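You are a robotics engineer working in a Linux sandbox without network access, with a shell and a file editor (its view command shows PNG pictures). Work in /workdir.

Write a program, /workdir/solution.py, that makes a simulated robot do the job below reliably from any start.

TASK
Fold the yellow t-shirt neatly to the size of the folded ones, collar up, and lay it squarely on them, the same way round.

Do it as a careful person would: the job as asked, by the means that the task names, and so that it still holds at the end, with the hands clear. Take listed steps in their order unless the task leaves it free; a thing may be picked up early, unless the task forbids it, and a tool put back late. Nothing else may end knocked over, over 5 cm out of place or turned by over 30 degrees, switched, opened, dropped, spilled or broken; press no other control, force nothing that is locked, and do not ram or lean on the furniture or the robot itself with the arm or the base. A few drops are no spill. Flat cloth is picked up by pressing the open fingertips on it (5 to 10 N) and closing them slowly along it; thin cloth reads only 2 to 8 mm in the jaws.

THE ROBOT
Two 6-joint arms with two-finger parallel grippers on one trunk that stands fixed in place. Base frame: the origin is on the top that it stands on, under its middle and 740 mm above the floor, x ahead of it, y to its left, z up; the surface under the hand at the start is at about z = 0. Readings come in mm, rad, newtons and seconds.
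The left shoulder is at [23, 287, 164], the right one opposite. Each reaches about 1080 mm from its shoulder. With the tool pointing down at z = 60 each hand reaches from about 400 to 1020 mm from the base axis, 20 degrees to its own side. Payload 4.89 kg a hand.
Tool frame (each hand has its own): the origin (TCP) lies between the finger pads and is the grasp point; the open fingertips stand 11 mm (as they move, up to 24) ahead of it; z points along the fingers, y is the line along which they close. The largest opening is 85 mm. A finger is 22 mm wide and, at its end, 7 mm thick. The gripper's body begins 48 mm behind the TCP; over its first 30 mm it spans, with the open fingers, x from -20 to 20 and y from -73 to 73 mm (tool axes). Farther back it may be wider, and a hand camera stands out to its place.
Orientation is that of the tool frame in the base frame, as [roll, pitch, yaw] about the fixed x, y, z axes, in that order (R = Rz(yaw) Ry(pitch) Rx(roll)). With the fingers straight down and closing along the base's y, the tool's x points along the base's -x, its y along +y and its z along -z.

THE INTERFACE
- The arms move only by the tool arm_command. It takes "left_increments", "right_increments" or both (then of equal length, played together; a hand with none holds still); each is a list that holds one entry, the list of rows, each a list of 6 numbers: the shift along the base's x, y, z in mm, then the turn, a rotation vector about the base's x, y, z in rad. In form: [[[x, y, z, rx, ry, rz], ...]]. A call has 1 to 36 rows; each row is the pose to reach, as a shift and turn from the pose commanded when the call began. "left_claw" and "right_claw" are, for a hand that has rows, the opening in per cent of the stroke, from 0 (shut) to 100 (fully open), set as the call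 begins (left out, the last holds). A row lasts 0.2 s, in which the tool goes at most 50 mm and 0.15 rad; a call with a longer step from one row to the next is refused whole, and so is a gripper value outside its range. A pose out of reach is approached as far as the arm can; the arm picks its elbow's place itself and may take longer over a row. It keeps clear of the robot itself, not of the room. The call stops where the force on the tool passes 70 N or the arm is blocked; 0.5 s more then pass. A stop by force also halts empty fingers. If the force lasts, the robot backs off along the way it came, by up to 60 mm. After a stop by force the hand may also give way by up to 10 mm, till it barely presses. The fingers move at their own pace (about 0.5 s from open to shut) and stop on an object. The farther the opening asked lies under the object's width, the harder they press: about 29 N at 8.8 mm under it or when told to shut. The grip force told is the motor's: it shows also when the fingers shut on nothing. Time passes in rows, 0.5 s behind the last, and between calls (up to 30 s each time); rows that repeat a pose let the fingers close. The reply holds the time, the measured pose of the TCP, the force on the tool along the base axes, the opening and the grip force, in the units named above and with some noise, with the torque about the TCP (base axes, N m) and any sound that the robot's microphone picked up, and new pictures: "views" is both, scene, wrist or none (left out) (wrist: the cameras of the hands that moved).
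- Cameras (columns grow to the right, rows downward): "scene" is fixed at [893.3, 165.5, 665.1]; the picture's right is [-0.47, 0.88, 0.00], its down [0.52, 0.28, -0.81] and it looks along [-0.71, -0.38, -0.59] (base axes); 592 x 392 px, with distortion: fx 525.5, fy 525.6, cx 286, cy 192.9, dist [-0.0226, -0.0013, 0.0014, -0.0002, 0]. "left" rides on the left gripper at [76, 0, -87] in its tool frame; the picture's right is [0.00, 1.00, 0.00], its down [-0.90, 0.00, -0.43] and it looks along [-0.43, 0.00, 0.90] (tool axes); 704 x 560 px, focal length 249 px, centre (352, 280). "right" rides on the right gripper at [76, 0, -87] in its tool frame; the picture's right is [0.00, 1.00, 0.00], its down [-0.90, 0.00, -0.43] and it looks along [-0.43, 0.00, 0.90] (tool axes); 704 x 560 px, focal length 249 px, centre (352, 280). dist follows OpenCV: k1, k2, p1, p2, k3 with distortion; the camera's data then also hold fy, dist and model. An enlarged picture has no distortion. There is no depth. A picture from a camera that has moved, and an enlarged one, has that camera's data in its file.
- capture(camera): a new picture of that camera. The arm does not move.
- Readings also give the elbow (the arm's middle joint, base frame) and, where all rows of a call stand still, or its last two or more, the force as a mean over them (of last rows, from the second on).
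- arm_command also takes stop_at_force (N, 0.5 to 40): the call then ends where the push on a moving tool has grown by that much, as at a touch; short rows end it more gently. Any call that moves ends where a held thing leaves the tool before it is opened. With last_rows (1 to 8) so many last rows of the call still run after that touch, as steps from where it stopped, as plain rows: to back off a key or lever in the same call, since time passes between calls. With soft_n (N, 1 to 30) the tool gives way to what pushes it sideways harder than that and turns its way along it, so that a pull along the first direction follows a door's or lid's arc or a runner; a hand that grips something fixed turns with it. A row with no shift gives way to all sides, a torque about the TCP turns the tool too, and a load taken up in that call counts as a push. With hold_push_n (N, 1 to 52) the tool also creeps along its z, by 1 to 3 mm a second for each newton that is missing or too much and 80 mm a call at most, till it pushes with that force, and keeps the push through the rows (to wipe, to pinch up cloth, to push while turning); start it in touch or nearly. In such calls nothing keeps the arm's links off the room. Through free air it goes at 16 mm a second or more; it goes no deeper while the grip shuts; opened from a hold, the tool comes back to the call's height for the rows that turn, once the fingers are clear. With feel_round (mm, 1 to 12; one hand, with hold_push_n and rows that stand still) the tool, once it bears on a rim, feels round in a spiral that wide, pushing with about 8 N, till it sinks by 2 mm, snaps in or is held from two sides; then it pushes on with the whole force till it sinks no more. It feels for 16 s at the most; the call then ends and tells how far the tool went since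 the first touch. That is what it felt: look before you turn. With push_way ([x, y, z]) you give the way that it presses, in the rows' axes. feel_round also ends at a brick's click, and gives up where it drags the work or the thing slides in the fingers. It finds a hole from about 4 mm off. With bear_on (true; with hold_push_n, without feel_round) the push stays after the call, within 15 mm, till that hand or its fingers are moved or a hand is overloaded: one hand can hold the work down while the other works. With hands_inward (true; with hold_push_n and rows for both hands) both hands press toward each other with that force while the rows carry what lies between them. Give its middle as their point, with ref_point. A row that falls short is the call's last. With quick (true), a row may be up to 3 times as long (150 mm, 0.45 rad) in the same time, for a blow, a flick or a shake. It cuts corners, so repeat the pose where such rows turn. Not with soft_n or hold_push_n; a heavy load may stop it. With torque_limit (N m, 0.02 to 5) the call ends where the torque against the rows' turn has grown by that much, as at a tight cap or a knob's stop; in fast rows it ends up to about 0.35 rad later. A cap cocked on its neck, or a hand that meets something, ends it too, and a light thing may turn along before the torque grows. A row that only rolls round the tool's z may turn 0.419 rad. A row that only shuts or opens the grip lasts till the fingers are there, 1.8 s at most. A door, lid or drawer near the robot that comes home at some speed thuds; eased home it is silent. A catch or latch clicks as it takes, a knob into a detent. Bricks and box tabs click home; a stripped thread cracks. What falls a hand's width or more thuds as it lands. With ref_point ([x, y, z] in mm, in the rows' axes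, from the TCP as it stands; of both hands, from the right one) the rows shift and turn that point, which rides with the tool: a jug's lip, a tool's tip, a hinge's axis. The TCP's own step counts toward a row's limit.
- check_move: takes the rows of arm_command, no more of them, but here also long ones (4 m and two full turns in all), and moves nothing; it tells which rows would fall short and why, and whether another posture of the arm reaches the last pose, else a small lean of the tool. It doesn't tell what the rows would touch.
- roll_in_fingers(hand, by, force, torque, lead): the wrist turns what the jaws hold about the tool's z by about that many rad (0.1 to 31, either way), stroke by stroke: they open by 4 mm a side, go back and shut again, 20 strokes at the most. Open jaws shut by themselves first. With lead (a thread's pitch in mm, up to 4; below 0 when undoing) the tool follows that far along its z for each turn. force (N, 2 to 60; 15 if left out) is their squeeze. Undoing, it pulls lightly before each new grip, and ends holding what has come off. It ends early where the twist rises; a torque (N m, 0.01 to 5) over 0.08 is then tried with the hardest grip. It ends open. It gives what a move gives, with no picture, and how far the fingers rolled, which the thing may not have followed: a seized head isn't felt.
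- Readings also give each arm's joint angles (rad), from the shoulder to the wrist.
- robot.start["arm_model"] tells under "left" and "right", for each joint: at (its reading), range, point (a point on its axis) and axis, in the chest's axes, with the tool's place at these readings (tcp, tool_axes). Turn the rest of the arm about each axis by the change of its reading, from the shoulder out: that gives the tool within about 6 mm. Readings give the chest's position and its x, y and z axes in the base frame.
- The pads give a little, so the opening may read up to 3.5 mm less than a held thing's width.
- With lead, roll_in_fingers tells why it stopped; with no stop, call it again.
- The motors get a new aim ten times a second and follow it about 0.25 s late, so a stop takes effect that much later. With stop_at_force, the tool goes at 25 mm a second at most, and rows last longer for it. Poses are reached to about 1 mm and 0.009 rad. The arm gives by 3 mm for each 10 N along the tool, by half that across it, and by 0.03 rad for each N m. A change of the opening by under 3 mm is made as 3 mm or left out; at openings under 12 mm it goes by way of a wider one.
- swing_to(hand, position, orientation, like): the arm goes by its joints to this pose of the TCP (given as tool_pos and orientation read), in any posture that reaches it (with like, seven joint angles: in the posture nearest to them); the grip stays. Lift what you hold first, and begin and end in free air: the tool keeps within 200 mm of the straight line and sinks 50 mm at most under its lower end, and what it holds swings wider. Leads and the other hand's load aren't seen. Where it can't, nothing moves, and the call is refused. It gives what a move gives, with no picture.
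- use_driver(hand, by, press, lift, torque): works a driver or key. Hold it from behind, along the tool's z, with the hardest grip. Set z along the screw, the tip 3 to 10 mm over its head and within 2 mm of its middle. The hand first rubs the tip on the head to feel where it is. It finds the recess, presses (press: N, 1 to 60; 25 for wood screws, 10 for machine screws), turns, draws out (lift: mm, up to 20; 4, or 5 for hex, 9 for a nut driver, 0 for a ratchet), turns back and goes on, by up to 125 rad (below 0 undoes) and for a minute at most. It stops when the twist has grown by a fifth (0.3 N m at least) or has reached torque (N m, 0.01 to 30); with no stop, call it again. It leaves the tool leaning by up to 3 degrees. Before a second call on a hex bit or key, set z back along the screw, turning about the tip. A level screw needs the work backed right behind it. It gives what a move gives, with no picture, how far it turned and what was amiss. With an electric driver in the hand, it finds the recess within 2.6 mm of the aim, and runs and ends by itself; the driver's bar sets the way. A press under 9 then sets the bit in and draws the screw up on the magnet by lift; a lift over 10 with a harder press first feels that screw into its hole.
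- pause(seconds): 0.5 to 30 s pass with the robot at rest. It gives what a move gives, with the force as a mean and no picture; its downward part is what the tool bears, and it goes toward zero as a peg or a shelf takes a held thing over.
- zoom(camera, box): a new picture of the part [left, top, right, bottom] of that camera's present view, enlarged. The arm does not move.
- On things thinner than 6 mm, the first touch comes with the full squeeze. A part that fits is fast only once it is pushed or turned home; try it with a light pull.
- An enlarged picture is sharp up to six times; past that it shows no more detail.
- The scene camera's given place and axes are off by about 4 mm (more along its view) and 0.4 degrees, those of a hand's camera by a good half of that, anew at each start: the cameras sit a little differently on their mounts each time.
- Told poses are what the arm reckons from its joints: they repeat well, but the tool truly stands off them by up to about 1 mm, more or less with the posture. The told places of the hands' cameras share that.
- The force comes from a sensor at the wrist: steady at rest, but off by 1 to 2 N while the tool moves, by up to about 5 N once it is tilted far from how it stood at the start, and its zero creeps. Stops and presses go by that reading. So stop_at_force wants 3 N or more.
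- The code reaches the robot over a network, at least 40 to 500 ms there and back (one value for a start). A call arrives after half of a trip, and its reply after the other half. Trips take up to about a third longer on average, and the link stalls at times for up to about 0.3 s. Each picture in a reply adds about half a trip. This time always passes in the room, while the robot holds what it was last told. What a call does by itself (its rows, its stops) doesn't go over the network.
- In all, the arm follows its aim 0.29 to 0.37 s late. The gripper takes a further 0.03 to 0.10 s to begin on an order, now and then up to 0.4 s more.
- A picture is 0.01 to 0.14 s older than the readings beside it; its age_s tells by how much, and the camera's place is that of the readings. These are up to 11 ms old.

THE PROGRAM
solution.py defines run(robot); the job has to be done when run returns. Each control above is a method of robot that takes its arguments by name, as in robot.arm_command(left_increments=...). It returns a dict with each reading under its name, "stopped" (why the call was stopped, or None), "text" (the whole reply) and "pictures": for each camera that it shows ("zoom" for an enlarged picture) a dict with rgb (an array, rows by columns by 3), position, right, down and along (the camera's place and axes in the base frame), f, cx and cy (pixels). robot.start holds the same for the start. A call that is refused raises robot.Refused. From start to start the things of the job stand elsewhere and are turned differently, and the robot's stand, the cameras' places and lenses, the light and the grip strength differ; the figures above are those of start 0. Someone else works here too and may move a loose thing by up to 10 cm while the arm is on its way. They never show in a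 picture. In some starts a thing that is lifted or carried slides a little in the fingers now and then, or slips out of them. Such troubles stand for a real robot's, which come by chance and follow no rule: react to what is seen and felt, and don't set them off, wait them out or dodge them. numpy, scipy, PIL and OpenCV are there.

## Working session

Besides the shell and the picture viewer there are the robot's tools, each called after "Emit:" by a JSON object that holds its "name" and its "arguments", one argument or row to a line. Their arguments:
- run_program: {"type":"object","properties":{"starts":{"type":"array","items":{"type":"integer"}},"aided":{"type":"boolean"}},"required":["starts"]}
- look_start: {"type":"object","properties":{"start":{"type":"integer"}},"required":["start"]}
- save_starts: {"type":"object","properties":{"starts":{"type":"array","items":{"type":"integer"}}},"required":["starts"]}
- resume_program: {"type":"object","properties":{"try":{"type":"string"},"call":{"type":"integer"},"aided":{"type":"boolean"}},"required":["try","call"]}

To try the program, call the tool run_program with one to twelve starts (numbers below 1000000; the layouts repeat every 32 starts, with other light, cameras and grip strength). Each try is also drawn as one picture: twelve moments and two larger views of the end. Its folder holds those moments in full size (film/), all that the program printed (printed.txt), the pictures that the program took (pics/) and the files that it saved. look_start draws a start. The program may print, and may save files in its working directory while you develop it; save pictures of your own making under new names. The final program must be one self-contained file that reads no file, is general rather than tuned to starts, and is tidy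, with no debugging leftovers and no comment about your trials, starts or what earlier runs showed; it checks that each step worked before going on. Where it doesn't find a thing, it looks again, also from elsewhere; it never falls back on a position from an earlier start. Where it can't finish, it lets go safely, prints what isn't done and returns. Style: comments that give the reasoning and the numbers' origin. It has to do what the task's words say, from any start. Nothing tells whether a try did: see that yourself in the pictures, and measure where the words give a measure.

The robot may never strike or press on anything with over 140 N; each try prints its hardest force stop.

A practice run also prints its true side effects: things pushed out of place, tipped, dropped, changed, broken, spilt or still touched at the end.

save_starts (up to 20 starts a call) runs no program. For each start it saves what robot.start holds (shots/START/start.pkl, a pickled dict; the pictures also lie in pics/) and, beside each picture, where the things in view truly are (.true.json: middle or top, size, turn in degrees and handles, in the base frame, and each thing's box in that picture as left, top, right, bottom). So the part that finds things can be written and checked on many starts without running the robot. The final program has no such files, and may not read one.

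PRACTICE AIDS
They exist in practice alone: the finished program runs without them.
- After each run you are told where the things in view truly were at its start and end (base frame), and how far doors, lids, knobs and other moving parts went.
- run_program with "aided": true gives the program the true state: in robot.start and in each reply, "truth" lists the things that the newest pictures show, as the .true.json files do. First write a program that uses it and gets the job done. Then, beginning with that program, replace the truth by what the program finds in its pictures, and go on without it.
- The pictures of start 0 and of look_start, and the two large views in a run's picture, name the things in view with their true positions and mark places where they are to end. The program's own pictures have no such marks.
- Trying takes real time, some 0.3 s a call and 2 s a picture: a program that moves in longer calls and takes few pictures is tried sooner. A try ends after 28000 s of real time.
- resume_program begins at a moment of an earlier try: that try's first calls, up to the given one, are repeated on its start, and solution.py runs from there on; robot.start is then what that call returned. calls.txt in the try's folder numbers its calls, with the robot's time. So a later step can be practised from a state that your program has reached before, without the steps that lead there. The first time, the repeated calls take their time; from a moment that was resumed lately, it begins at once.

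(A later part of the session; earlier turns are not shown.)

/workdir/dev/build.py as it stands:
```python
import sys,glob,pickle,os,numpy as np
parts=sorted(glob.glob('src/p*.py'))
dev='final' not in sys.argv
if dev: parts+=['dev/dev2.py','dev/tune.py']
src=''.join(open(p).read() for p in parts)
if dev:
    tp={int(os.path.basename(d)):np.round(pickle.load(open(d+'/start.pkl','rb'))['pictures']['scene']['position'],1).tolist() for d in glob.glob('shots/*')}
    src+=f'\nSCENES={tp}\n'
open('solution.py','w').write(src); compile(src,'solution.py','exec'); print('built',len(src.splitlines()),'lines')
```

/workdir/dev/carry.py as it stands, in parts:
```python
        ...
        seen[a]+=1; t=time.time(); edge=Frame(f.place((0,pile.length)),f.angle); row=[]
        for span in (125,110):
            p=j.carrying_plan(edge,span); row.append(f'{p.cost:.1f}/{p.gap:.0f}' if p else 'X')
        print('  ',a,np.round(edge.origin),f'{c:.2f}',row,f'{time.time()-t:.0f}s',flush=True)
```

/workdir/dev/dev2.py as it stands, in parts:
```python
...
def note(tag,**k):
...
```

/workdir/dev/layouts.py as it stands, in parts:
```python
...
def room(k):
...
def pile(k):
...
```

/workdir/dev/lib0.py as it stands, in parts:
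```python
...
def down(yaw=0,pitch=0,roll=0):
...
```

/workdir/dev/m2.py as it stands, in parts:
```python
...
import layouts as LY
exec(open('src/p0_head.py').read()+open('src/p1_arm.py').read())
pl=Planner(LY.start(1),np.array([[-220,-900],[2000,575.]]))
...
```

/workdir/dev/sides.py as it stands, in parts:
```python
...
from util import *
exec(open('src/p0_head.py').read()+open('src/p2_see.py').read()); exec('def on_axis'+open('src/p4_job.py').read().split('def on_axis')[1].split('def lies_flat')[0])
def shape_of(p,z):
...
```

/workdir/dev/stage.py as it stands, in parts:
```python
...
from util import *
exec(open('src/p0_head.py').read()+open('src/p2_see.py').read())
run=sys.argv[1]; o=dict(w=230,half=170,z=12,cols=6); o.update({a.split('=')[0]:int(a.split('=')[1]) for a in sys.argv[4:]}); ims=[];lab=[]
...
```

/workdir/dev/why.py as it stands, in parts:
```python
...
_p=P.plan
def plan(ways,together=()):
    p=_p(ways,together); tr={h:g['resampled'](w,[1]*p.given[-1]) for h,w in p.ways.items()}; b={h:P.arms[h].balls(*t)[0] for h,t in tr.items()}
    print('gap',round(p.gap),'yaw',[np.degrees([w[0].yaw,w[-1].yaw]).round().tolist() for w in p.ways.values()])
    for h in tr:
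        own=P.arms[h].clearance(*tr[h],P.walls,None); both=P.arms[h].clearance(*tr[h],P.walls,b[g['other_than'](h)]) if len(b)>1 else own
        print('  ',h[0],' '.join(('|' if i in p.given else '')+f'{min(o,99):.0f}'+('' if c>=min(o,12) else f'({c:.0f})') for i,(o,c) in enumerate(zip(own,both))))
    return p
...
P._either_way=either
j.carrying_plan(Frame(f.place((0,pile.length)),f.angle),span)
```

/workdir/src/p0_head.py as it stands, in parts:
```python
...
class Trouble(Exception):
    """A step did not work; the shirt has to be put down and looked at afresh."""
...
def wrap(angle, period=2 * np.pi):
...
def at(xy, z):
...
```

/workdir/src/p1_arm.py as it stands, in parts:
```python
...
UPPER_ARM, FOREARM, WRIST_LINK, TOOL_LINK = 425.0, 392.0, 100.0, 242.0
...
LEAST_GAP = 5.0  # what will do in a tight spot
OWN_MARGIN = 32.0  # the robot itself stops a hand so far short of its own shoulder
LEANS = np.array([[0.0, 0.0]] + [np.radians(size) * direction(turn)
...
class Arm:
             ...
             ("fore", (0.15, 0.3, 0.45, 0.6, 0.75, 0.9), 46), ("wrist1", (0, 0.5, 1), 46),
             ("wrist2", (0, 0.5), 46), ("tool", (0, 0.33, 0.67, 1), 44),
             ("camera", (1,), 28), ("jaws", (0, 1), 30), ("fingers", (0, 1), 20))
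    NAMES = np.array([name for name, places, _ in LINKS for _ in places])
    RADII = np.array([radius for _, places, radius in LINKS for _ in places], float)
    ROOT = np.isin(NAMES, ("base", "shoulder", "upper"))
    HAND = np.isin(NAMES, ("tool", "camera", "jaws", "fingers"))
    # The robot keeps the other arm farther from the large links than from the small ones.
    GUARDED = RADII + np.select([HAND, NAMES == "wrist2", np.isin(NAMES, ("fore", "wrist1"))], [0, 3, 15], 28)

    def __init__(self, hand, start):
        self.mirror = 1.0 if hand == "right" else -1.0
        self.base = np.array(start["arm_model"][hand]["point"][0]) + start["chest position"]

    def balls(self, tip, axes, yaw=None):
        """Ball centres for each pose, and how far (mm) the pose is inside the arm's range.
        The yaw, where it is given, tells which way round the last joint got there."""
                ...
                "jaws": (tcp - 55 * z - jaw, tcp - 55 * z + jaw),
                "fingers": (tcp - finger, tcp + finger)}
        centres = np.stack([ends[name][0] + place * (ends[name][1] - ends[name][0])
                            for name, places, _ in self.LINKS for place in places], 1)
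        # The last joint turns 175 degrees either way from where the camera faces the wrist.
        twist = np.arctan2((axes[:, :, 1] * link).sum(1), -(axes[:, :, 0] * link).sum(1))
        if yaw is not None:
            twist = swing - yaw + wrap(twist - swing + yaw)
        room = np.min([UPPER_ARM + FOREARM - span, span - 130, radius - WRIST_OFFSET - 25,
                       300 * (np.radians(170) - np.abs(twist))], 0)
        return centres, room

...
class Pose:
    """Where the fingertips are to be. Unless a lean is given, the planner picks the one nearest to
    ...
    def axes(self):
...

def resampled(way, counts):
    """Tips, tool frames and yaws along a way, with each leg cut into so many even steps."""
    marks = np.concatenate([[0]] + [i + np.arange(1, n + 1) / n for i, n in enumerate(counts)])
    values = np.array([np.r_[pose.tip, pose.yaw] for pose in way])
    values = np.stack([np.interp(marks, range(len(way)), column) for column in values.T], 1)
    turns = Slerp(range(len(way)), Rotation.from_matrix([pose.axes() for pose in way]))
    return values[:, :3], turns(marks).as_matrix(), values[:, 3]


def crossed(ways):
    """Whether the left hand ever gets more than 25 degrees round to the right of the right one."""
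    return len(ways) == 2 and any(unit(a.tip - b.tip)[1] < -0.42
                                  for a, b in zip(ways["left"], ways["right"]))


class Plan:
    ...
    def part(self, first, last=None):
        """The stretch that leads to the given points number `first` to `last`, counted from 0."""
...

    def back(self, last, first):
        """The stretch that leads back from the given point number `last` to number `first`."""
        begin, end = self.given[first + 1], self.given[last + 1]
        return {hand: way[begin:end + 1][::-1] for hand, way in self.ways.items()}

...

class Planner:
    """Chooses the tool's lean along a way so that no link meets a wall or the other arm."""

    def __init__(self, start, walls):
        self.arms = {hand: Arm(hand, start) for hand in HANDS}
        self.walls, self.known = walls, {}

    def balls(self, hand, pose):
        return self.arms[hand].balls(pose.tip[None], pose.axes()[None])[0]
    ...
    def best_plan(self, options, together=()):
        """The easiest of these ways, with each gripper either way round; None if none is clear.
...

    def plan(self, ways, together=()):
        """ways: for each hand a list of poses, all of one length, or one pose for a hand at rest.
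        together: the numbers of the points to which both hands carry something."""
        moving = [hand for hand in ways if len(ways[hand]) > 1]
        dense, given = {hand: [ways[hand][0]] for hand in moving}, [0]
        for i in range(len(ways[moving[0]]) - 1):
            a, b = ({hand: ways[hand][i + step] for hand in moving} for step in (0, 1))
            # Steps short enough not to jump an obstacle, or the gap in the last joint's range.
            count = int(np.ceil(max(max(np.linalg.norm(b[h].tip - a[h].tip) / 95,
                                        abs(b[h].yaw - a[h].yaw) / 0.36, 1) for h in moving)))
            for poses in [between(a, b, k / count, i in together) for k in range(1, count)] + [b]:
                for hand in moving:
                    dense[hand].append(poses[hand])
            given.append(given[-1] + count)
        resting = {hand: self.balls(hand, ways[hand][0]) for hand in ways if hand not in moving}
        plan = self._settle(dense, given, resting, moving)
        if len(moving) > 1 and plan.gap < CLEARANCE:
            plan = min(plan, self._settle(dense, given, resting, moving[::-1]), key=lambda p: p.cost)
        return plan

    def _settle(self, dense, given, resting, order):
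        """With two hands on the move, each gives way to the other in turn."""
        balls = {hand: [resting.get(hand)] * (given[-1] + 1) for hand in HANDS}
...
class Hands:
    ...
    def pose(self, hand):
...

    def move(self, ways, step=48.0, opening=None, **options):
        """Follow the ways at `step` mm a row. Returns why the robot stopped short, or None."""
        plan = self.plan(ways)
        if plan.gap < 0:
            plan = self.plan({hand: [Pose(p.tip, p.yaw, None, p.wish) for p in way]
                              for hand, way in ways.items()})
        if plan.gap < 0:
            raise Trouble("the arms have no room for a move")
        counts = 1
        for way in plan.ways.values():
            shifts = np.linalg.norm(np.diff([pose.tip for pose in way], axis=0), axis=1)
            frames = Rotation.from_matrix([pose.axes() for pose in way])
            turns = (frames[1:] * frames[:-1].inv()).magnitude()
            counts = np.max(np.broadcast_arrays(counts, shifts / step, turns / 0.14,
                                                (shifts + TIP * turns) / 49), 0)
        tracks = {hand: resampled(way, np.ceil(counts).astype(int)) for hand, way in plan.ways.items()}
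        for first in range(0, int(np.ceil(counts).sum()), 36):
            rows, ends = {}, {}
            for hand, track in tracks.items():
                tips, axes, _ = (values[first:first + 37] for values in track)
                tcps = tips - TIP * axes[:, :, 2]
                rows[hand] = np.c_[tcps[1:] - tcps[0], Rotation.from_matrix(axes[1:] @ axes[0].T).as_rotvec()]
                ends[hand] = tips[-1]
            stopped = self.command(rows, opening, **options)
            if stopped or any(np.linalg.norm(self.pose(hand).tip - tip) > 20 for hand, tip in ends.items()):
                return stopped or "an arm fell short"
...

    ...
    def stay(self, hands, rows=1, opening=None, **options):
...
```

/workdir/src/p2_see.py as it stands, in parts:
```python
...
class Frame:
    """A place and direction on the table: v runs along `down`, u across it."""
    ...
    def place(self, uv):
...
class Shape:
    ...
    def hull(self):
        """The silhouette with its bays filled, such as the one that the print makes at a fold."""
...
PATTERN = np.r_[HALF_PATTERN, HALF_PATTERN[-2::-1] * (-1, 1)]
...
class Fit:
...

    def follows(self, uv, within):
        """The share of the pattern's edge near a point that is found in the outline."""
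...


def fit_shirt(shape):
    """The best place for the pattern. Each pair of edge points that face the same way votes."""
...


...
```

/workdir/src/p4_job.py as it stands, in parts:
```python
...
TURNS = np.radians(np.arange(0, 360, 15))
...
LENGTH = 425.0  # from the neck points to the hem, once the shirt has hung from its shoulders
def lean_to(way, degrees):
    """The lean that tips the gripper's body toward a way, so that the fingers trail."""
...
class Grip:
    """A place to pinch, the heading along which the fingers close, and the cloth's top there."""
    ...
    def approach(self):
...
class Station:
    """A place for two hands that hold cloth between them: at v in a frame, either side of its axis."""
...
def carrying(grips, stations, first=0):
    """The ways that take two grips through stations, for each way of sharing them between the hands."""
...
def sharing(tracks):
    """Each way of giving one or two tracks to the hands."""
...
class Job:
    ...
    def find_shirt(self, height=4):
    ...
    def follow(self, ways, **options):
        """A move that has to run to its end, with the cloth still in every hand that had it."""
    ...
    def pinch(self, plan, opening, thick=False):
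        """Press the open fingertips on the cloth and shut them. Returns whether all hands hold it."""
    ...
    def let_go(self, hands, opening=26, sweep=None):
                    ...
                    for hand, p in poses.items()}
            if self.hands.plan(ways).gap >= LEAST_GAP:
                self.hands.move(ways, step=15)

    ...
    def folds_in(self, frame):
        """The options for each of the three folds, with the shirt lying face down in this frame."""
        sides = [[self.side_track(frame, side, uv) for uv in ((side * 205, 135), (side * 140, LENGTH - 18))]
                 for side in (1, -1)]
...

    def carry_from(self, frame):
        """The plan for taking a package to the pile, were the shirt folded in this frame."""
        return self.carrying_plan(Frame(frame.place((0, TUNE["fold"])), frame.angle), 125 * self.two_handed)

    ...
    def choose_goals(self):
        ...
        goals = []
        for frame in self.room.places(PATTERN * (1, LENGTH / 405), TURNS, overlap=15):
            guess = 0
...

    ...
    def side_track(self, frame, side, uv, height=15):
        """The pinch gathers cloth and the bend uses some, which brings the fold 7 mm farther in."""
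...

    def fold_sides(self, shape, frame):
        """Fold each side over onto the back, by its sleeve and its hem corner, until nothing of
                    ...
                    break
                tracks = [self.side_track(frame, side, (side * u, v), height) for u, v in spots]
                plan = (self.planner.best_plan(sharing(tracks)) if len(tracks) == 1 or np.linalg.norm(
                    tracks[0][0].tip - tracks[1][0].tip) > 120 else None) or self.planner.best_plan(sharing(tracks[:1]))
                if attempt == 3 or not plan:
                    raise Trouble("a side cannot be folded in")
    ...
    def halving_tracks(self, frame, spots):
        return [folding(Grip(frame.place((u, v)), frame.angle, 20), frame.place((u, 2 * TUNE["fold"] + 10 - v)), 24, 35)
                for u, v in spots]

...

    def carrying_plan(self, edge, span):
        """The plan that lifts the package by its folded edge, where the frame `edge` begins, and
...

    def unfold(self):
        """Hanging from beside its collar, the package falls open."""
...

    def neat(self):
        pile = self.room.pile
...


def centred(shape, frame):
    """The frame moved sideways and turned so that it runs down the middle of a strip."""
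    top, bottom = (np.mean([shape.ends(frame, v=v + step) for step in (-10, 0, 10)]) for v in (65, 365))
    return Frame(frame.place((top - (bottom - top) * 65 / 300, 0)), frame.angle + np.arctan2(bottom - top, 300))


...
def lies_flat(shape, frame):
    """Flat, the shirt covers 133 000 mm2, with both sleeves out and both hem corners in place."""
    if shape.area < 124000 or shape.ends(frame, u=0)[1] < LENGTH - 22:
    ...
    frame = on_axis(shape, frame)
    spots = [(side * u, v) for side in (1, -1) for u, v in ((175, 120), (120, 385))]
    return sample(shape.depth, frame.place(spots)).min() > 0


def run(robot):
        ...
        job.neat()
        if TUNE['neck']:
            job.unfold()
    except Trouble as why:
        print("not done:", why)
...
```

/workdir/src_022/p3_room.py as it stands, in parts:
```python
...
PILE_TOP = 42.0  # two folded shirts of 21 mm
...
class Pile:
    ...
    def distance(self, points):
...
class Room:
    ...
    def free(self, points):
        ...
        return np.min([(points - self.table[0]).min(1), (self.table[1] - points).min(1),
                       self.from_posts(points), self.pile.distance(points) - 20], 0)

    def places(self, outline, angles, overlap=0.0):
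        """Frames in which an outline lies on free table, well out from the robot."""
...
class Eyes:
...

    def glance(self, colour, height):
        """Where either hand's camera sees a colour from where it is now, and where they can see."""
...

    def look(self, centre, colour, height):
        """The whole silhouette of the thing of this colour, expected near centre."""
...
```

View /workdir/tmp/a.png

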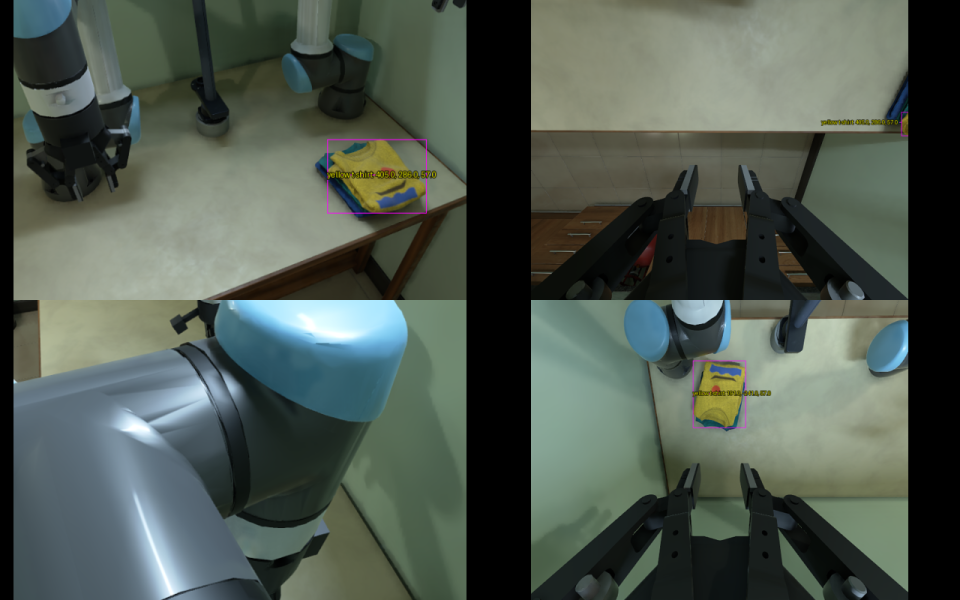

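```bash
cd /workdir; mkdir -p src_023 && cp src/*.py src_023/; python3 - <<'E'
p='src/p1_arm.py'; s=open(p).read()
a=s.index('def resampled'); b=s.index('def crossed')
s=s[:a]+'''def resampled(way, counts, ramp=1):
    """Tips, tool frames and yaws along a way, with each leg cut into so many even steps. The pace
    rises and falls over `ramp` steps."""
    marks = np.concatenate([[0]] + [i + np.arange(1, n + 1) / n for i, n in enumerate(counts)])
    marks = np.convolve(np.pad(marks, ramp - 1, "edge"), np.ones(ramp) / ramp, "valid").clip(0, len(counts))
    values = np.array([np.r_[pose.tip, pose.yaw] for pose in way])
    values = np.stack([np.interp(marks, range(len(way)), column) for column in values.T], 1)
    turns = Slerp(range(len(way)), Rotation.from_matrix([pose.axes() for pose in way]))
    return values[:, :3], turns(marks).as_matrix(), values[:, 3]


'''+s[b:]
a=s.index('    def back(self'); b=s.index('class Planner')
s=s[:a].rstrip()+'\n\n\n'+s[b:]
s=s.replace("def move(self, ways, step=48.0, opening=None, **options):","def move(self, ways, step=48.0, ramp=1, opening=None, **options):")
s=s.replace("resampled(way, np.ceil(counts).astype(int)) for hand","resampled(way, np.ceil(counts).astype(int), ramp) for hand")
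s=s.replace("for first in range(0, int(np.ceil(counts).sum()), 36):","for first in range(0, int(np.ceil(counts).sum()) + ramp - 1, 36):")
s=s.replace("room = np.min([UPPER_ARM + FOREARM - span,","room = np.min([UPPER_ARM + FOREARM + LEAST_GAP - 1 - span,")
open(p,'w').write(s)

p='src/p3_room.py'; s=open(p).read()
a=s.index('    def glance'); b=s.index('    def look(')
s=s[:a]+s[b:]
s=s.replace("self.pile.distance(points) - 20]","self.pile.distance(points) - 35]")
open(p,'w').write(s)

p='src/p2_see.py'; s=open(p).read()
a=s.index('    def follows'); b=s.index('def fit_shirt')
s=s[:a].rstrip()+'\n\n\n'+s[b:]
open(p,'w').write(s)

p='src/p4_job.py'; s=open(p).read()
s=s.replace('''            if self.hands.plan(ways).gap >= LEAST_GAP:
''','''            from_pile = min(self.room.pile.distance(way[0].tip[:2]) for way in ways.values())
            if from_pile > opening and self.hands.plan(ways).gap >= LEAST_GAP:
''')
s=s.replace("for frame in self.room.places(PATTERN * (1, LENGTH / 405), TURNS, overlap=15):","for frame in self.room.places(np.clip(PATTERN * (1, LENGTH / 405), (-215, 0), (215, LENGTH)), TURNS, overlap=15):")
s=s.replace("for uv in ((side * 205, 135), (side * 140, LENGTH - 18))","for uv in ((side * 180, 130), (side * 140, LENGTH - 18))")
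s=s.replace("for u, v in ((175, 120), (120, 385))","for u, v in ((155, 120), (120, 385))")
s=s.replace("with both sleeves out and both hem corners in place","with both shoulders and both hem corners in place")
s=s.replace('2 * TUNE["fold"] + 10 - v','2 * TUNE["fold"] + 30 - v')
s=s.replace('''    return Frame(frame.place((top - (bottom - top) * 65 / 300, 0)), frame.angle + np.arctan2(bottom - top, 300))''',
'''    frame = Frame(frame.place((top - (bottom - top) * 65 / 300, 0)), frame.angle + np.arctan2(bottom - top, 300))
    return Frame(frame.place((0, np.mean([shape.ends(frame, u=u)[0] for u in (-51, 0, 51)]) - 6)), frame.angle)''')
s=s.replace('"""The frame moved sideways and turned so that it runs down the middle of a strip."""','"""The frame moved and turned so that it runs down the middle of a strip from its neck points."""')
s=s.replace("return self.carrying_plan(Frame(frame.place((0, TUNE[\"fold\"])), frame.angle), 125 * self.two_handed)","return self.carrying_plan(Frame(frame.place((0, TUNE[\"fold\"])), frame.angle), TUNE[\"fold\"], 135 * self.two_handed)")
a=s.index('    def carrying_plan'); b=s.index('    def unfold')
s=s[:a]+'''    def carrying_plan(self, edge, length, span):
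        """The plan that lifts the package by its folded edge, where the frame `edge` begins, and
        lays it on the pile, collar first. With a span of 0 one hand does that."""
        pile, (inset, _, tilt) = self.room.pile, TUNE["pack"]
        back = Frame(pile.frame.origin, pile.frame.angle + np.pi)
        start, hang = Frame(edge.place((0, -inset)), edge.angle), length - 12
        # The grippers lean the way they go, unless that is toward the robot.
        wish, high = lean_to(pile.frame.down, TUNE["end_lean"] * (pile.frame.down[0] > 0)), PILE_TOP + hang + 40
        grips = [Grip(start.place((side * span / 2, 0)), edge.angle, 35, tilt=lean_to(edge.down, tilt))
                 for side in (1, -1)]
        for touch in (6, 14, 22):
            end = (pile.length + length) / 2 - 26 + (touch - 6) / 2
            stations = [Station(start, -40, 130, span), Station(start, -100, high, span),
                        Station(back, -touch - 60, high, span), Station(back, -touch, high - 20, span),
                        Station(back, -touch, high - 40, span),
                        Station(back, -touch - hang / 2, PILE_TOP + hang / 2 + 20, span, wish / 2),
                        Station(back, -end, PILE_TOP + 22, span, wish),
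                        Station(back, -end - TUNE["sweep"], PILE_TOP + 40, span, wish),
                        Station(back, -end - TUNE["sweep"], PILE_TOP + 100, span, wish / 2)]
            if span:
                options = carrying(grips, stations)
            else:
                options = [{"left" if pile.centre[1] > 0 else "right": grips[0].approach() + [
                    Pose(at(s.frame.place((0, s.v)), s.z), grips[0].yaw + wrap(s.frame.angle - edge.angle), wish=s.wish)
                    for s in stations]}]
            plan = self.planner.best_plan(options, together=[5])
            if plan:
                return plan
        return None

    def stack(self, frame):
        """Carry the package to the pile."""
        for _ in range(3):
            shape = self.find_shirt(15).hull()
            ends = [shape.ends(frame, u=u)[1] for u in (55, -55)]
            sides, length = shape.ends(frame, v=min(ends) - 30), np.mean(ends) - shape.ends(frame, u=0)[0]
            note("package", ends=np.array(ends), length=length, u=np.array([shape.ends(frame, v=v) for v in (60, 120, min(ends) - 30)]))
            edge = Frame(frame.place((sides.mean(), np.mean(ends) - 2)), frame.angle - np.arctan2(ends[0] - ends[1], 110) / 2)
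            spans = [np.ptp(sides) - TUNE["margin"] + change for change in (0, 8, -10, -20)] * self.two_handed + [0]
            plan = next(filter(None, (self.carrying_plan(edge, length, span) for span in spans)), None)
            if not plan:
                break
            if self.pinch(plan, TUNE["pack"][1], thick=True):
                # The package swings with a period of about four rows; landing askew, it would stay so.
                self.follow(plan.part(3, 6), step=TUNE["pace"], ramp=4)
                self.hands.stay(plan.ways, TUNE["rest"], views="scene")
                self.follow(plan.part(7, 9), step=TUNE["landing"], ramp=4)
                self.spot = self.room.pile.centre
                self.hands.stay(plan.ways, opening=36)
                self.follow(plan.part(10), step=20)
                return
        raise Trouble("the folded shirt cannot be taken")

'''+s[b:]
open(p,'w').write(s)
E
cat > dev/tune.py <<'E'
TUNE=dict(spreads=5,twist=1.0,side_lean=15,shoulder=150,end_lean=35,widths=(90,84,77,77),fold=222,pack=(12,50,15),margin=30,two=True,neck=0,sweep=14,pace=30,rest=8,landing=26)
VARS={}
E
python3 dev/build.py; sed -i 's/j.carrying_plan(Frame(f.place((0,pile.length)),f.angle),span)/j.carrying_plan(Frame(f.place((0,222)),f.angle),222,span)/; s/^f=\[f for c,f.*/f=Frame(g["TUNE"]["at"],np.radians(ang)) if "at" in g["TUNE"] else [f for c,f in j.goals if round(np.degrees(f.angle))==ang][0]/' dev/why.py; sed -i 's/j.carrying_plan(edge,span)/j.carrying_plan(edge,222,span)/; s/for span in (125,110)/for span in (135,120)/' dev/carry.py; export OMP_NUM_THREADS=1; python3 dev/why.py 4 249 130 'at=(308,247)' | cut -c1-170 | head -14; python3 dev/carry.py 20
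```

```text
built 1443 lines
gap 6 yaw [[-21.0, -108.0], [159.0, 72.0]]
   l |49 |49 |29 |18 55 |39 39 |31 44 31 33 34 |57 |55 |55 56 |56 63 |53 |56 |44
   r |87 |87 |83 |41 85 |91 92 |94 92 94 95 86 |80 |76 |75 86 |93 93 |75 |93 |96
gap -10 yaw [[-21.0, -108.0], [-21.0, -108.0]]
   l |49 |49 |29 |18 55 |39 39 |31 44 31 33 34 |39 |10(5) |8(-10) 38 |49 40 |53 |56 |44
   r |88 |88 |80 |36 92 |93 93 |92 89 90 90 90 |91 |22(5) |22(-10) 90 |91 86 |35 |53 |92
20 [244. 601.] 4 40
   90 [239.  -5.] 0.21 ['X', 'X'] 5s
   270 [239.   5.] 0.21 ['X', 'X'] 5s
   75 [254. -56.] 0.28 ['X', 'X'] 5s
   285 [254.  56.] 0.28 ['X', 'X'] 5s
   105 [223. -31.] 0.32 ['X', 'X'] 5s
   255 [223.  31.] 0.32 ['X', 'X'] 5s
```

```bash
cd /workdir; python3 - <<'E'
p='src/p1_arm.py'; s=open(p).read()
s=s.replace("def plan(self, ways, together=()):\n        \"\"\"ways: for each","def plan(self, ways, together=(), fineness=1):\n        \"\"\"ways: for each")
s=s.replace("            count = int(np.ceil(max(max(np.linalg.norm(b[h].tip - a[h].tip) / 95,\n                                        abs(b[h].yaw - a[h].yaw) / 0.36, 1) for h in moving)))",
"            count = int(np.ceil(max(max(fineness * np.linalg.norm(b[h].tip - a[h].tip) / 95,\n                                        fineness * abs(b[h].yaw - a[h].yaw) / 0.36, 1) for h in moving)))")
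s=s.replace("""key=lambda p: p.cost)
        return plan
""","""key=lambda p: p.cost)
        if fineness == 1 and -12 < plan.gap < LEAST_GAP + 3:
            plan = min(plan, self.plan(ways, together, 2.5), key=lambda p: p.cost)
        return plan
""")
open(p,'w').write(s)
E
python3 dev/build.py; sed -i 's/def plan(ways,together=()):/def plan(ways,together=(),f=1):/; s/p=_p(ways,together);/p=_p(ways,together,f);/' dev/why.py; export OMP_NUM_THREADS=1; python3 dev/why.py 20 270 130 | cut -c1-220 | head -12; python3 dev/why.py 20 270 130 | grep gap | tr '\n' ' ' | sed 's/yaw[^g]*//g'
```

```text
built 1445 lines
gap -14 yaw [[0.0, -86.0], [0.0, -86.0]]
   l |57 |57 29 |24 18 |19 29 34 59 |44 25 19 21 32 |24 29 45 34 29 20 55 56 23 19 36 44 63 43 17 |20 2 |4(3) |4(3) -4 20 18(7) |17 23 18 18 |22 |21 21 |21
   r |93 |93 92 |78 41 |30 52 92 93 |94 91 90 90 89 |90 89 88 88 90 89 89 92 90 88 86 87 87 86 72 |-14 3 |19(3) |24(3) 1(1) 11 16(7) |26 33 41 49 |55 |51 51 |50
gap 0 yaw [[0.0, -86.0], [0.0, -86.0]]
   l |57 |57 |24 |19 53 |71 28 |24 39 20 17 44 50 |-0 |4(3) |4(3) 20 |17 18 |22 |21 |21
   r |93 |93 |76 |30 84 |93 89 |90 88 86 85 85 78 |10 |19(3) |24(3) 11 |26 41 |55 |51 |50
gap -37 yaw [[0.0, -86.0], [180.0, 94.0]]
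   l |57 |57 |24 |19 53 |81 47 |50 22 58 38 23 54 |20 |24(-17) |4(4) 36(8) |33 30 |27 |26 |21
   r |93 |93 |76 |27 92 |93 94 |94 92 90 90 85 85 |70 |27(-17) |24(4) 11(8) |77 77 |30 |48 |36
gap -1 yaw [[0.0, -86.0], [0.0, -86.0]]
   l |57 |57 29 |24 18 |19 29 34 59 |44 25 19 21 32 |24 30 46 35 31 23 57 60 26 22 39 46 62 52 16 |-1 1 |3(3) |3(3) 1 20 18 |16 25 22 22 |21 |20 20 |20
   r |93 |93 92 |78 41 |30 52 92 93 |94 91 90 90 89 |90 89 88 88 90 89 89 92 91 89 86 87 75 76 74 |13 2(2) |15(3) |21(3) 14(3) 7 19 |29 36 43 51 |55 |49 49 |48
gap -14 gap 0 gap -37 gap -1 gap -1 gap 3 gap 3 gap -23 gap -6 gap -5 gap -5 
```

```bash
cd /workdir; python3 - <<'E'
p='src/p1_arm.py'; s=open(p).read()
s=s.replace("OWN_MARGIN = 32.0","OWN_MARGIN = 28.0").replace("[0, 3, 15], 28)","[-2, 1, 13], 26)")
open(p,'w').write(s)
p='src/p4_job.py'; s=open(p).read()
a=s.index('    def unfold'); b=s.index('    def neat')
s=s[:a]+s[b:]
s=s.replace("        if TUNE['neck']:\n            job.unfold()\n","")
open(p,'w').write(s)
E
cat > dev/tune.py <<'E'
TUNE=dict(spreads=5,twist=1.0,side_lean=15,shoulder=150,end_lean=35,widths=(90,84,77,77),fold=222,pack=(12,50,15),margin=30,two=True,sweep=14,pace=30,rest=8,landing=26)
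W2=dict(widths=(90,85,83,83)); W3=dict(widths=(94,88,75,75)); T0=dict(pack=(12,50,0))
VARS={7:W2,8:W2,2:dict(W2,**T0),16:W2,9:W3,15:W3,26:T0,23:dict(widths=(90,84,75,75))}
E
python3 dev/build.py; export OMP_NUM_THREADS=1; (timeout 560 python3 dev/fake.py 20 23 7 8 2 16 > tmp/c0.txt & timeout 560 python3 dev/fake.py 4 9 15 26 17 6  > tmp/c1.txt; wait); cut -c1-190 tmp/c0.txt tmp/c1.txt; grep -h "goals" tmp/f{20,16,4,23}/log.txt | cut -c1-50
```

```text
built 1435 lines
20 AB 305s sim 178 ['222', '90'] cost 0.7 0.9 0.4 0.1 1.1 X X X X X 2.1 ['@ result off=[-1, 11, 1, 1] u=[[-93, 93], [-93, 93], [-93, 9']
23 AB 61s sim 160 ['222', '120'] cost 0.8 0.4 0.3 0.2 0.4 0.5 ['@ result off=[0, 11, 1, 2] u=[[-93, 93], [-93, 93], [-93, 93']
7 AB 20s sim 157 ['222', '134'] cost 0.6 0.6 1.1 0.0 0.6 0.3 ['@ result off=[-1, 11, 1, 2] u=[[-93, 93], [-93, 93], [-94, 9']
8 AB 19s sim 173 ['222', '89'] cost 0.6 0.6 0.4 0.0 1.1 0.7 ['@ result off=[0, 11, 1, 1] u=[[-93, 92], [-94, 93], [-93, 92']
2 AB 17s sim 150 ['222', '75'] cost 0.4 0.1 0.9 0.0 0.4 0.7 ['']
16 AB 63s sim 162 ['222', '120'] cost 0.7 0.3 0.3 0.1 0.8 1.3 ['@ result off=[0, 11, 0, 2] u=[[-94, 93], [-93, 94], [-93, 93']
4 AB 46s sim 154 ['222', '75'] cost 0.4 0.3 0.2 0.0 0.7 1.2 ['']
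9 AB 18s sim 84 ['222', '270'] cost 0.4 0.3 0.0 X X ['@ trouble why=a side cannot be folded in cpu=17']
15 AB 30s sim 174 ['222', '90'] cost 0.4 0.1 0.6 0.0 0.6 0.9 ['@ result off=[-1, 11, 1, 2] u=[[-93, 93], [-93, 93], [-94, 9']
26 AB 20s sim 157 ['222', '134'] cost 0.6 0.6 1.1 0.0 0.3 0.6 ['@ result off=[-1, 11, 1, 2] u=[[-93, 93], [-93, 93], [-93, 9']
17 AB 20s sim 156 ['222', '255'] cost 0.4 0.3 0.1 0.3 1.0 0.9 ['@ result off=[-1, 12, 1, 2] u=[[-94, 93], [-93, 93], [-93, 9']
6 AB 66s sim 160 ['27', '-0'] cost 0.6 0.4 0.0 0.0 0.1 1.1 ['@ result off=[0, 11, 0, 2] u=[[-93, 93], [-93, 93], [-93, 93']
@ goals two=True n=34 best=[[21, 90, 239, -19], [2
@ goals two=True n=54 best=[[14, 105, 276, -45], [
@ goals two=True n=36 best=[[14, 105, 276, -45], [
@ goals two=False n=135 best=[[14, 0, 286, 0], [14
```

```bash
cd /workdir; for k in 2 4; do grep '^@ \(plan\|noroom\|room\)' tmp/f$k/log.txt | sed -n '1p;$p' | cut -c1-250;  grep '^@ plan' tmp/f$k/log.txt | tail -1 | cut -c1-200; grep '#' tmp/f$k/log.txt | tail -4 | cut -c1-130; done; grep '^@' tmp/f9/log.txt | tail -9 | cut -c1-170; grep '^@' tmp/f20/log.txt | cut -c1-110 | grep -v neck
```

```text
@ room table=[[-220, -900], [558, 624]] pile=[298, 342] angle=330.0 size=[184, 221] cpu=1
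@ plan gap=18.3 cost=0.7 yaw=[[-15, 60], [-15, 60]] end=[[421, 352, 142], [351, 231, 142]] lean=[[-8, 14], [9, 15]] cpu=17
@ plan gap=18.3 cost=0.7 yaw=[[-15, 60], [-15, 60]] end=[[421, 352, 142], [351, 231, 142]] lean=[[-8, 14], [9, 15]] cpu=17
  #69 arm_ 1r {'hold_push_n': 7, 'claw': 0} real 0/17 t 137.8 | l [423, -57, 29] F[0, 0, 0] o2.3 | r [281, -19, 27] F[0, 0, 0] o2.
  #70 arm_ 36r {} real 0/17 t 145.8 | l [281, 432, 305] F[0, 0, 0] o2.3 | r [199, 317, 311] F[0, 0, 0] o2.3 
  #71 arm_ 3r {} real 0/17 t 147.2 | l [255, 447, 295] F[0, 0, 0] o2.3 | r [174, 331, 301] F[0, 0, 0] o2.3 
  #72 arm_ 8r {'views': 'scene'} real 0/17 t 149.6 | l [255, 447, 295] F[0, 0, 0] o2.3 | r [174, 331, 301] F[0, 0, 0] o2.3 
@ room table=[[-220, -900], [510, 574]] pile=[283, 356] angle=342.0 size=[184, 222] cpu=1
@ plan gap=12.7 cost=1.2 yaw=[[-195, -108], [-15, 72]] end=[[400, 388, 142], [359, 261, 142]] lean=[[5, 17], [5, 17]] cpu=46
@ plan gap=12.7 cost=1.2 yaw=[[-195, -108], [-15, 72]] end=[[400, 388, 142], [359, 261, 142]] lean=[[5, 17], [5, 17]] cpu=46
  #69 arm_ 1r {'hold_push_n': 7, 'claw': 0} real 0/46 t 142.0 | l [367, -72, 29] F[0, 0, 0] o2.3 | r [232, -36, 29] F[0, 0, 0] o2.
  #70 arm_ 36r {} real 0/46 t 150.0 | l [263, 430, 315] F[0, 0, 0] o2.3 | r [208, 307, 319] F[0, 0, 0] o2.3 
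  #71 arm_ 4r {} real 0/46 t 151.6 | l [220, 443, 294] F[0, 0, 0] o2.3 | r [164, 321, 302] F[0, 0, 0] o2.3 
  #72 arm_ 8r {'views': 'scene'} real 0/46 t 154.0 | l [220, 443, 294] F[0, 0, 0] o2.3 | r [164, 321, 302] F[0, 0, 0] o2.3 
@ spread score=715.8 area=138940.0 misfit=0.7 print=0.0 at=[337, 151] angle=270.0 cpu=16
@ side side=1 spots=[[204, 142], [141, 407]] cpu=17
@ plan gap=19.0 cost=0.0 yaw=[[-90, -90], [90, 90]] end=[[333, 9, 15], [359, -256, 15]] lean=[[0, -15], [0, -15]] cpu=17
@ neck misfit=0.7 shift=[0, 1] cpu=17
@ side side=1 spots=[] cpu=17
@ side side=-1 spots=[[202, 141], [139, 403]] cpu=17
@ noplan  cpu=17
@ noplan  cpu=17
@ trouble why=a side cannot be folded in cpu=17
@ room table=[[-220, -900], [460, 724]] pile=[244, 601] angle=3.9 size=[184, 221] cpu=2
@ goals two=True n=34 best=[[21, 90, 239, -19], [21, 270, 239, 19], [26, 255, 226, 20]] cpu=11
@ spread score=222.4 area=34404.0 misfit=237.3 print=0.0 at=[447, 464] angle=69.6 cpu=12
@ tips tips=[[280, 26], [308, 156], [224, 240], [138, 230], [74, 190]] high=[39, 11, 39, 40, 40] pair=(1, 4) c
@ ends cost=0.2 twists=[0, 0] cpu=13
@ lay cost=0.7 fold=None angle=90.0 at=[249, -263] cpu=15
@ spread score=688.7 area=117836.0 misfit=0.7 print=0.0 at=[376, -19] angle=222.7 cpu=15
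@ lay cost=0.9 fold=1.6 angle=90.0 at=[239, -326] cpu=268
@ spread score=719.3 area=138664.0 misfit=0.7 print=0.0 at=[239, -326] angle=90.0 cpu=273
@ side side=1 spots=[[202, 141], [141, 405]] cpu=282
@ plan gap=18.8 cost=0.4 yaw=[[-90, -90], [90, 90]] end=[[212, 78, 15], [248, -186, 15]] lean=[[0, 15], [0, 15
@ side side=1 spots=[] cpu=282
@ side side=-1 spots=[[202, 143], [139, 404]] cpu=282
@ plan gap=18.2 cost=0.1 yaw=[[-90, -90], [90, 90]] end=[[268, 78, 22], [218, -183, 22]] lean=[[0, -15], [-8, 
@ side side=-1 spots=[] cpu=283
@ strip length=421.3 widths=[[-80, 80], [-80, 80], [-80, 80], [-80, 80]] cpu=283
@ plan gap=20.0 cost=1.1 yaw=[[0, 0], [180, 180]] end=[[298, -263, 24], [178, -261, 24]] lean=[[0, 50], [-12, 
@ package ends=[227, 227] length=226.0 u=[[-80, 80], [-80, 82], [-80, 82]] cpu=285
@ noplan  cpu=288
@ noplan  cpu=291
@ noplan  cpu=294
@ noplan  cpu=296
@ noplan  cpu=299
@ plan gap=6.0 cost=2.1 yaw=[[0, 94], [0, 94]] end=[[348, 678, 142], [358, 539, 142]] lean=[[14, 8], [32, 0]] 
@ result off=[-1, 11, 1, 1] u=[[-93, 93], [-93, 93], [-93, 94]] fill=101.4 print=0.0 cpu=303
```

```bash
cd /workdir; tail -16 tmp/f2/log.txt | cut -c1-160 | grep -v '^  #'; grep '^@ \(room\|lay\)' tmp/f9/log.txt
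```

```text
  File "solution.py", line 1414, in _move
    try: return _mv(self,ways,*a,**k)
                ~~~^^^^^^^^^^^^^^^^^^
  File "solution.py", line 454, in move
    stopped = self.command(rows, opening, **options)
  File "solution.py", line 424, in command
    self.reply = self.robot.arm_command(**options)
                 ~~~~~~~~~~~~~~~~~~~~~~^^^^^^^^^^^
  File "solution.py", line 1396, in call
    t=time.time(); r=f(**a); s.n+=1
                     ~^^^^^
  File "/workdir/dev/fake.py", line 29, in arm_command
    Q=R.from_rotvec(np.r_[[[0]*3],rows[:,3:]]); assert (Q[1:]*Q[:-1].inv()).magnitude().max()<=.15
                                                       ^^^^^^^^^^^^^^^^^^^^^^^^^^^^^^^^^^^^^^^^^^^
AssertionError

@ room table=[[-220, -900], [558, 524]] pile=[276, 277] angle=25.0 size=[184, 222] cpu=1
@ lay cost=0.4 fold=None angle=90.0 at=[347, -213] cpu=9
@ lay cost=0.3 fold=0.7 angle=270.0 at=[337, 151] cpu=15
```

```bash
cd /workdir; python3 - <<'E'
p='src/p1_arm.py'; s=open(p).read()
a=s.index('    marks = np.concatenate([[0]] + [i + np.arange(1, n + 1)'); b=s.index('    values = np.array([np.r_[pose.tip, pose.yaw]')
s=s[:a]+'''    steps = np.convolve(np.pad(np.arange(sum(counts) + 1), ramp - 1, "edge"), np.ones(ramp) / ramp, "valid")
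    marks = np.interp(steps, np.r_[0, np.cumsum(counts)], range(len(way)))
'''+s[b:]
open(p,'w').write(s)
p='src/p4_job.py'; s=open(p).read()
s=s.replace("((side * 180, 130), (side * 140, LENGTH - 18))","((side * 190, 130), (side * 140, LENGTH - 18))")
a=s.index("                tracks = [self.side_track(frame, side, (side * u, v), height) for u, v in spots]"); b=s.index("                if attempt == 3 or not plan")
s=s[:a]+"                plan = self.side_plan(frame, side, spots, height)\n"+s[b:]
s=s.replace('''    def fold_sides(self''','''    def side_plan(self, frame, side, spots, height):
        """Both spots at once if the arms can; else with a sleeve taken nearer its seam, or singly."""
        tight = [(min(u, 165), v) for u, v in spots]
        for chosen in (spots, tight, spots[:1], tight[:1]):
            if len(chosen) == 1 or np.linalg.norm(np.subtract(*chosen)) > 120:
                plan = self.planner.best_plan(sharing([self.side_track(frame, side, (side * u, v), height)
                                                       for u, v in chosen]))
                if plan:
                    return plan
        return None

    def fold_sides(self''')
open(p,'w').write(s)
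E
python3 dev/build.py; export OMP_NUM_THREADS=1; (timeout 560 python3 dev/fake.py 2 7 8 > tmp/c0.txt & timeout 560 python3 dev/fake.py 4 9 26  > tmp/c1.txt; wait); cut -c1-190 tmp/c0.txt tmp/c1.txt
```

```text
built 1444 lines
2 AB 20s sim 161 ['222', '75'] cost 0.4 0.1 0.9 0.0 0.4 0.7 ['@ result off=[-1, 11, 1, 2] u=[[-93, 93], [-93, 93], [-93, 9']
7 AB 22s sim 157 ['222', '134'] cost 0.6 0.6 1.1 0.0 0.6 0.3 ['@ result off=[-1, 11, 1, 2] u=[[-93, 93], [-93, 93], [-94, 9']
8 AB 27s sim 173 ['222', '89'] cost 0.6 0.6 0.4 0.0 1.1 0.7 ['@ result off=[0, 11, 1, 1] u=[[-93, 92], [-94, 93], [-93, 92']
4 AB 54s sim 165 ['222', '75'] cost 0.4 0.3 0.2 0.0 0.7 1.2 ['@ result off=[-1, 11, 1, 2] u=[[-93, 93], [-93, 93], [-93, 9']
9 AB 31s sim 154 ['222', '285'] cost 0.4 0.1 0.0 0.6 0.4 1.0 ['@ result off=[-1, 11, 1, 2] u=[[-93, 93], [-93, 93], [-94, 9']
26 AB 33s sim 157 ['222', '134'] cost 0.6 0.6 1.1 0.0 0.3 0.6 ['@ result off=[-1, 11, 1, 2] u=[[-93, 93], [-93, 93], [-93, 9']
```

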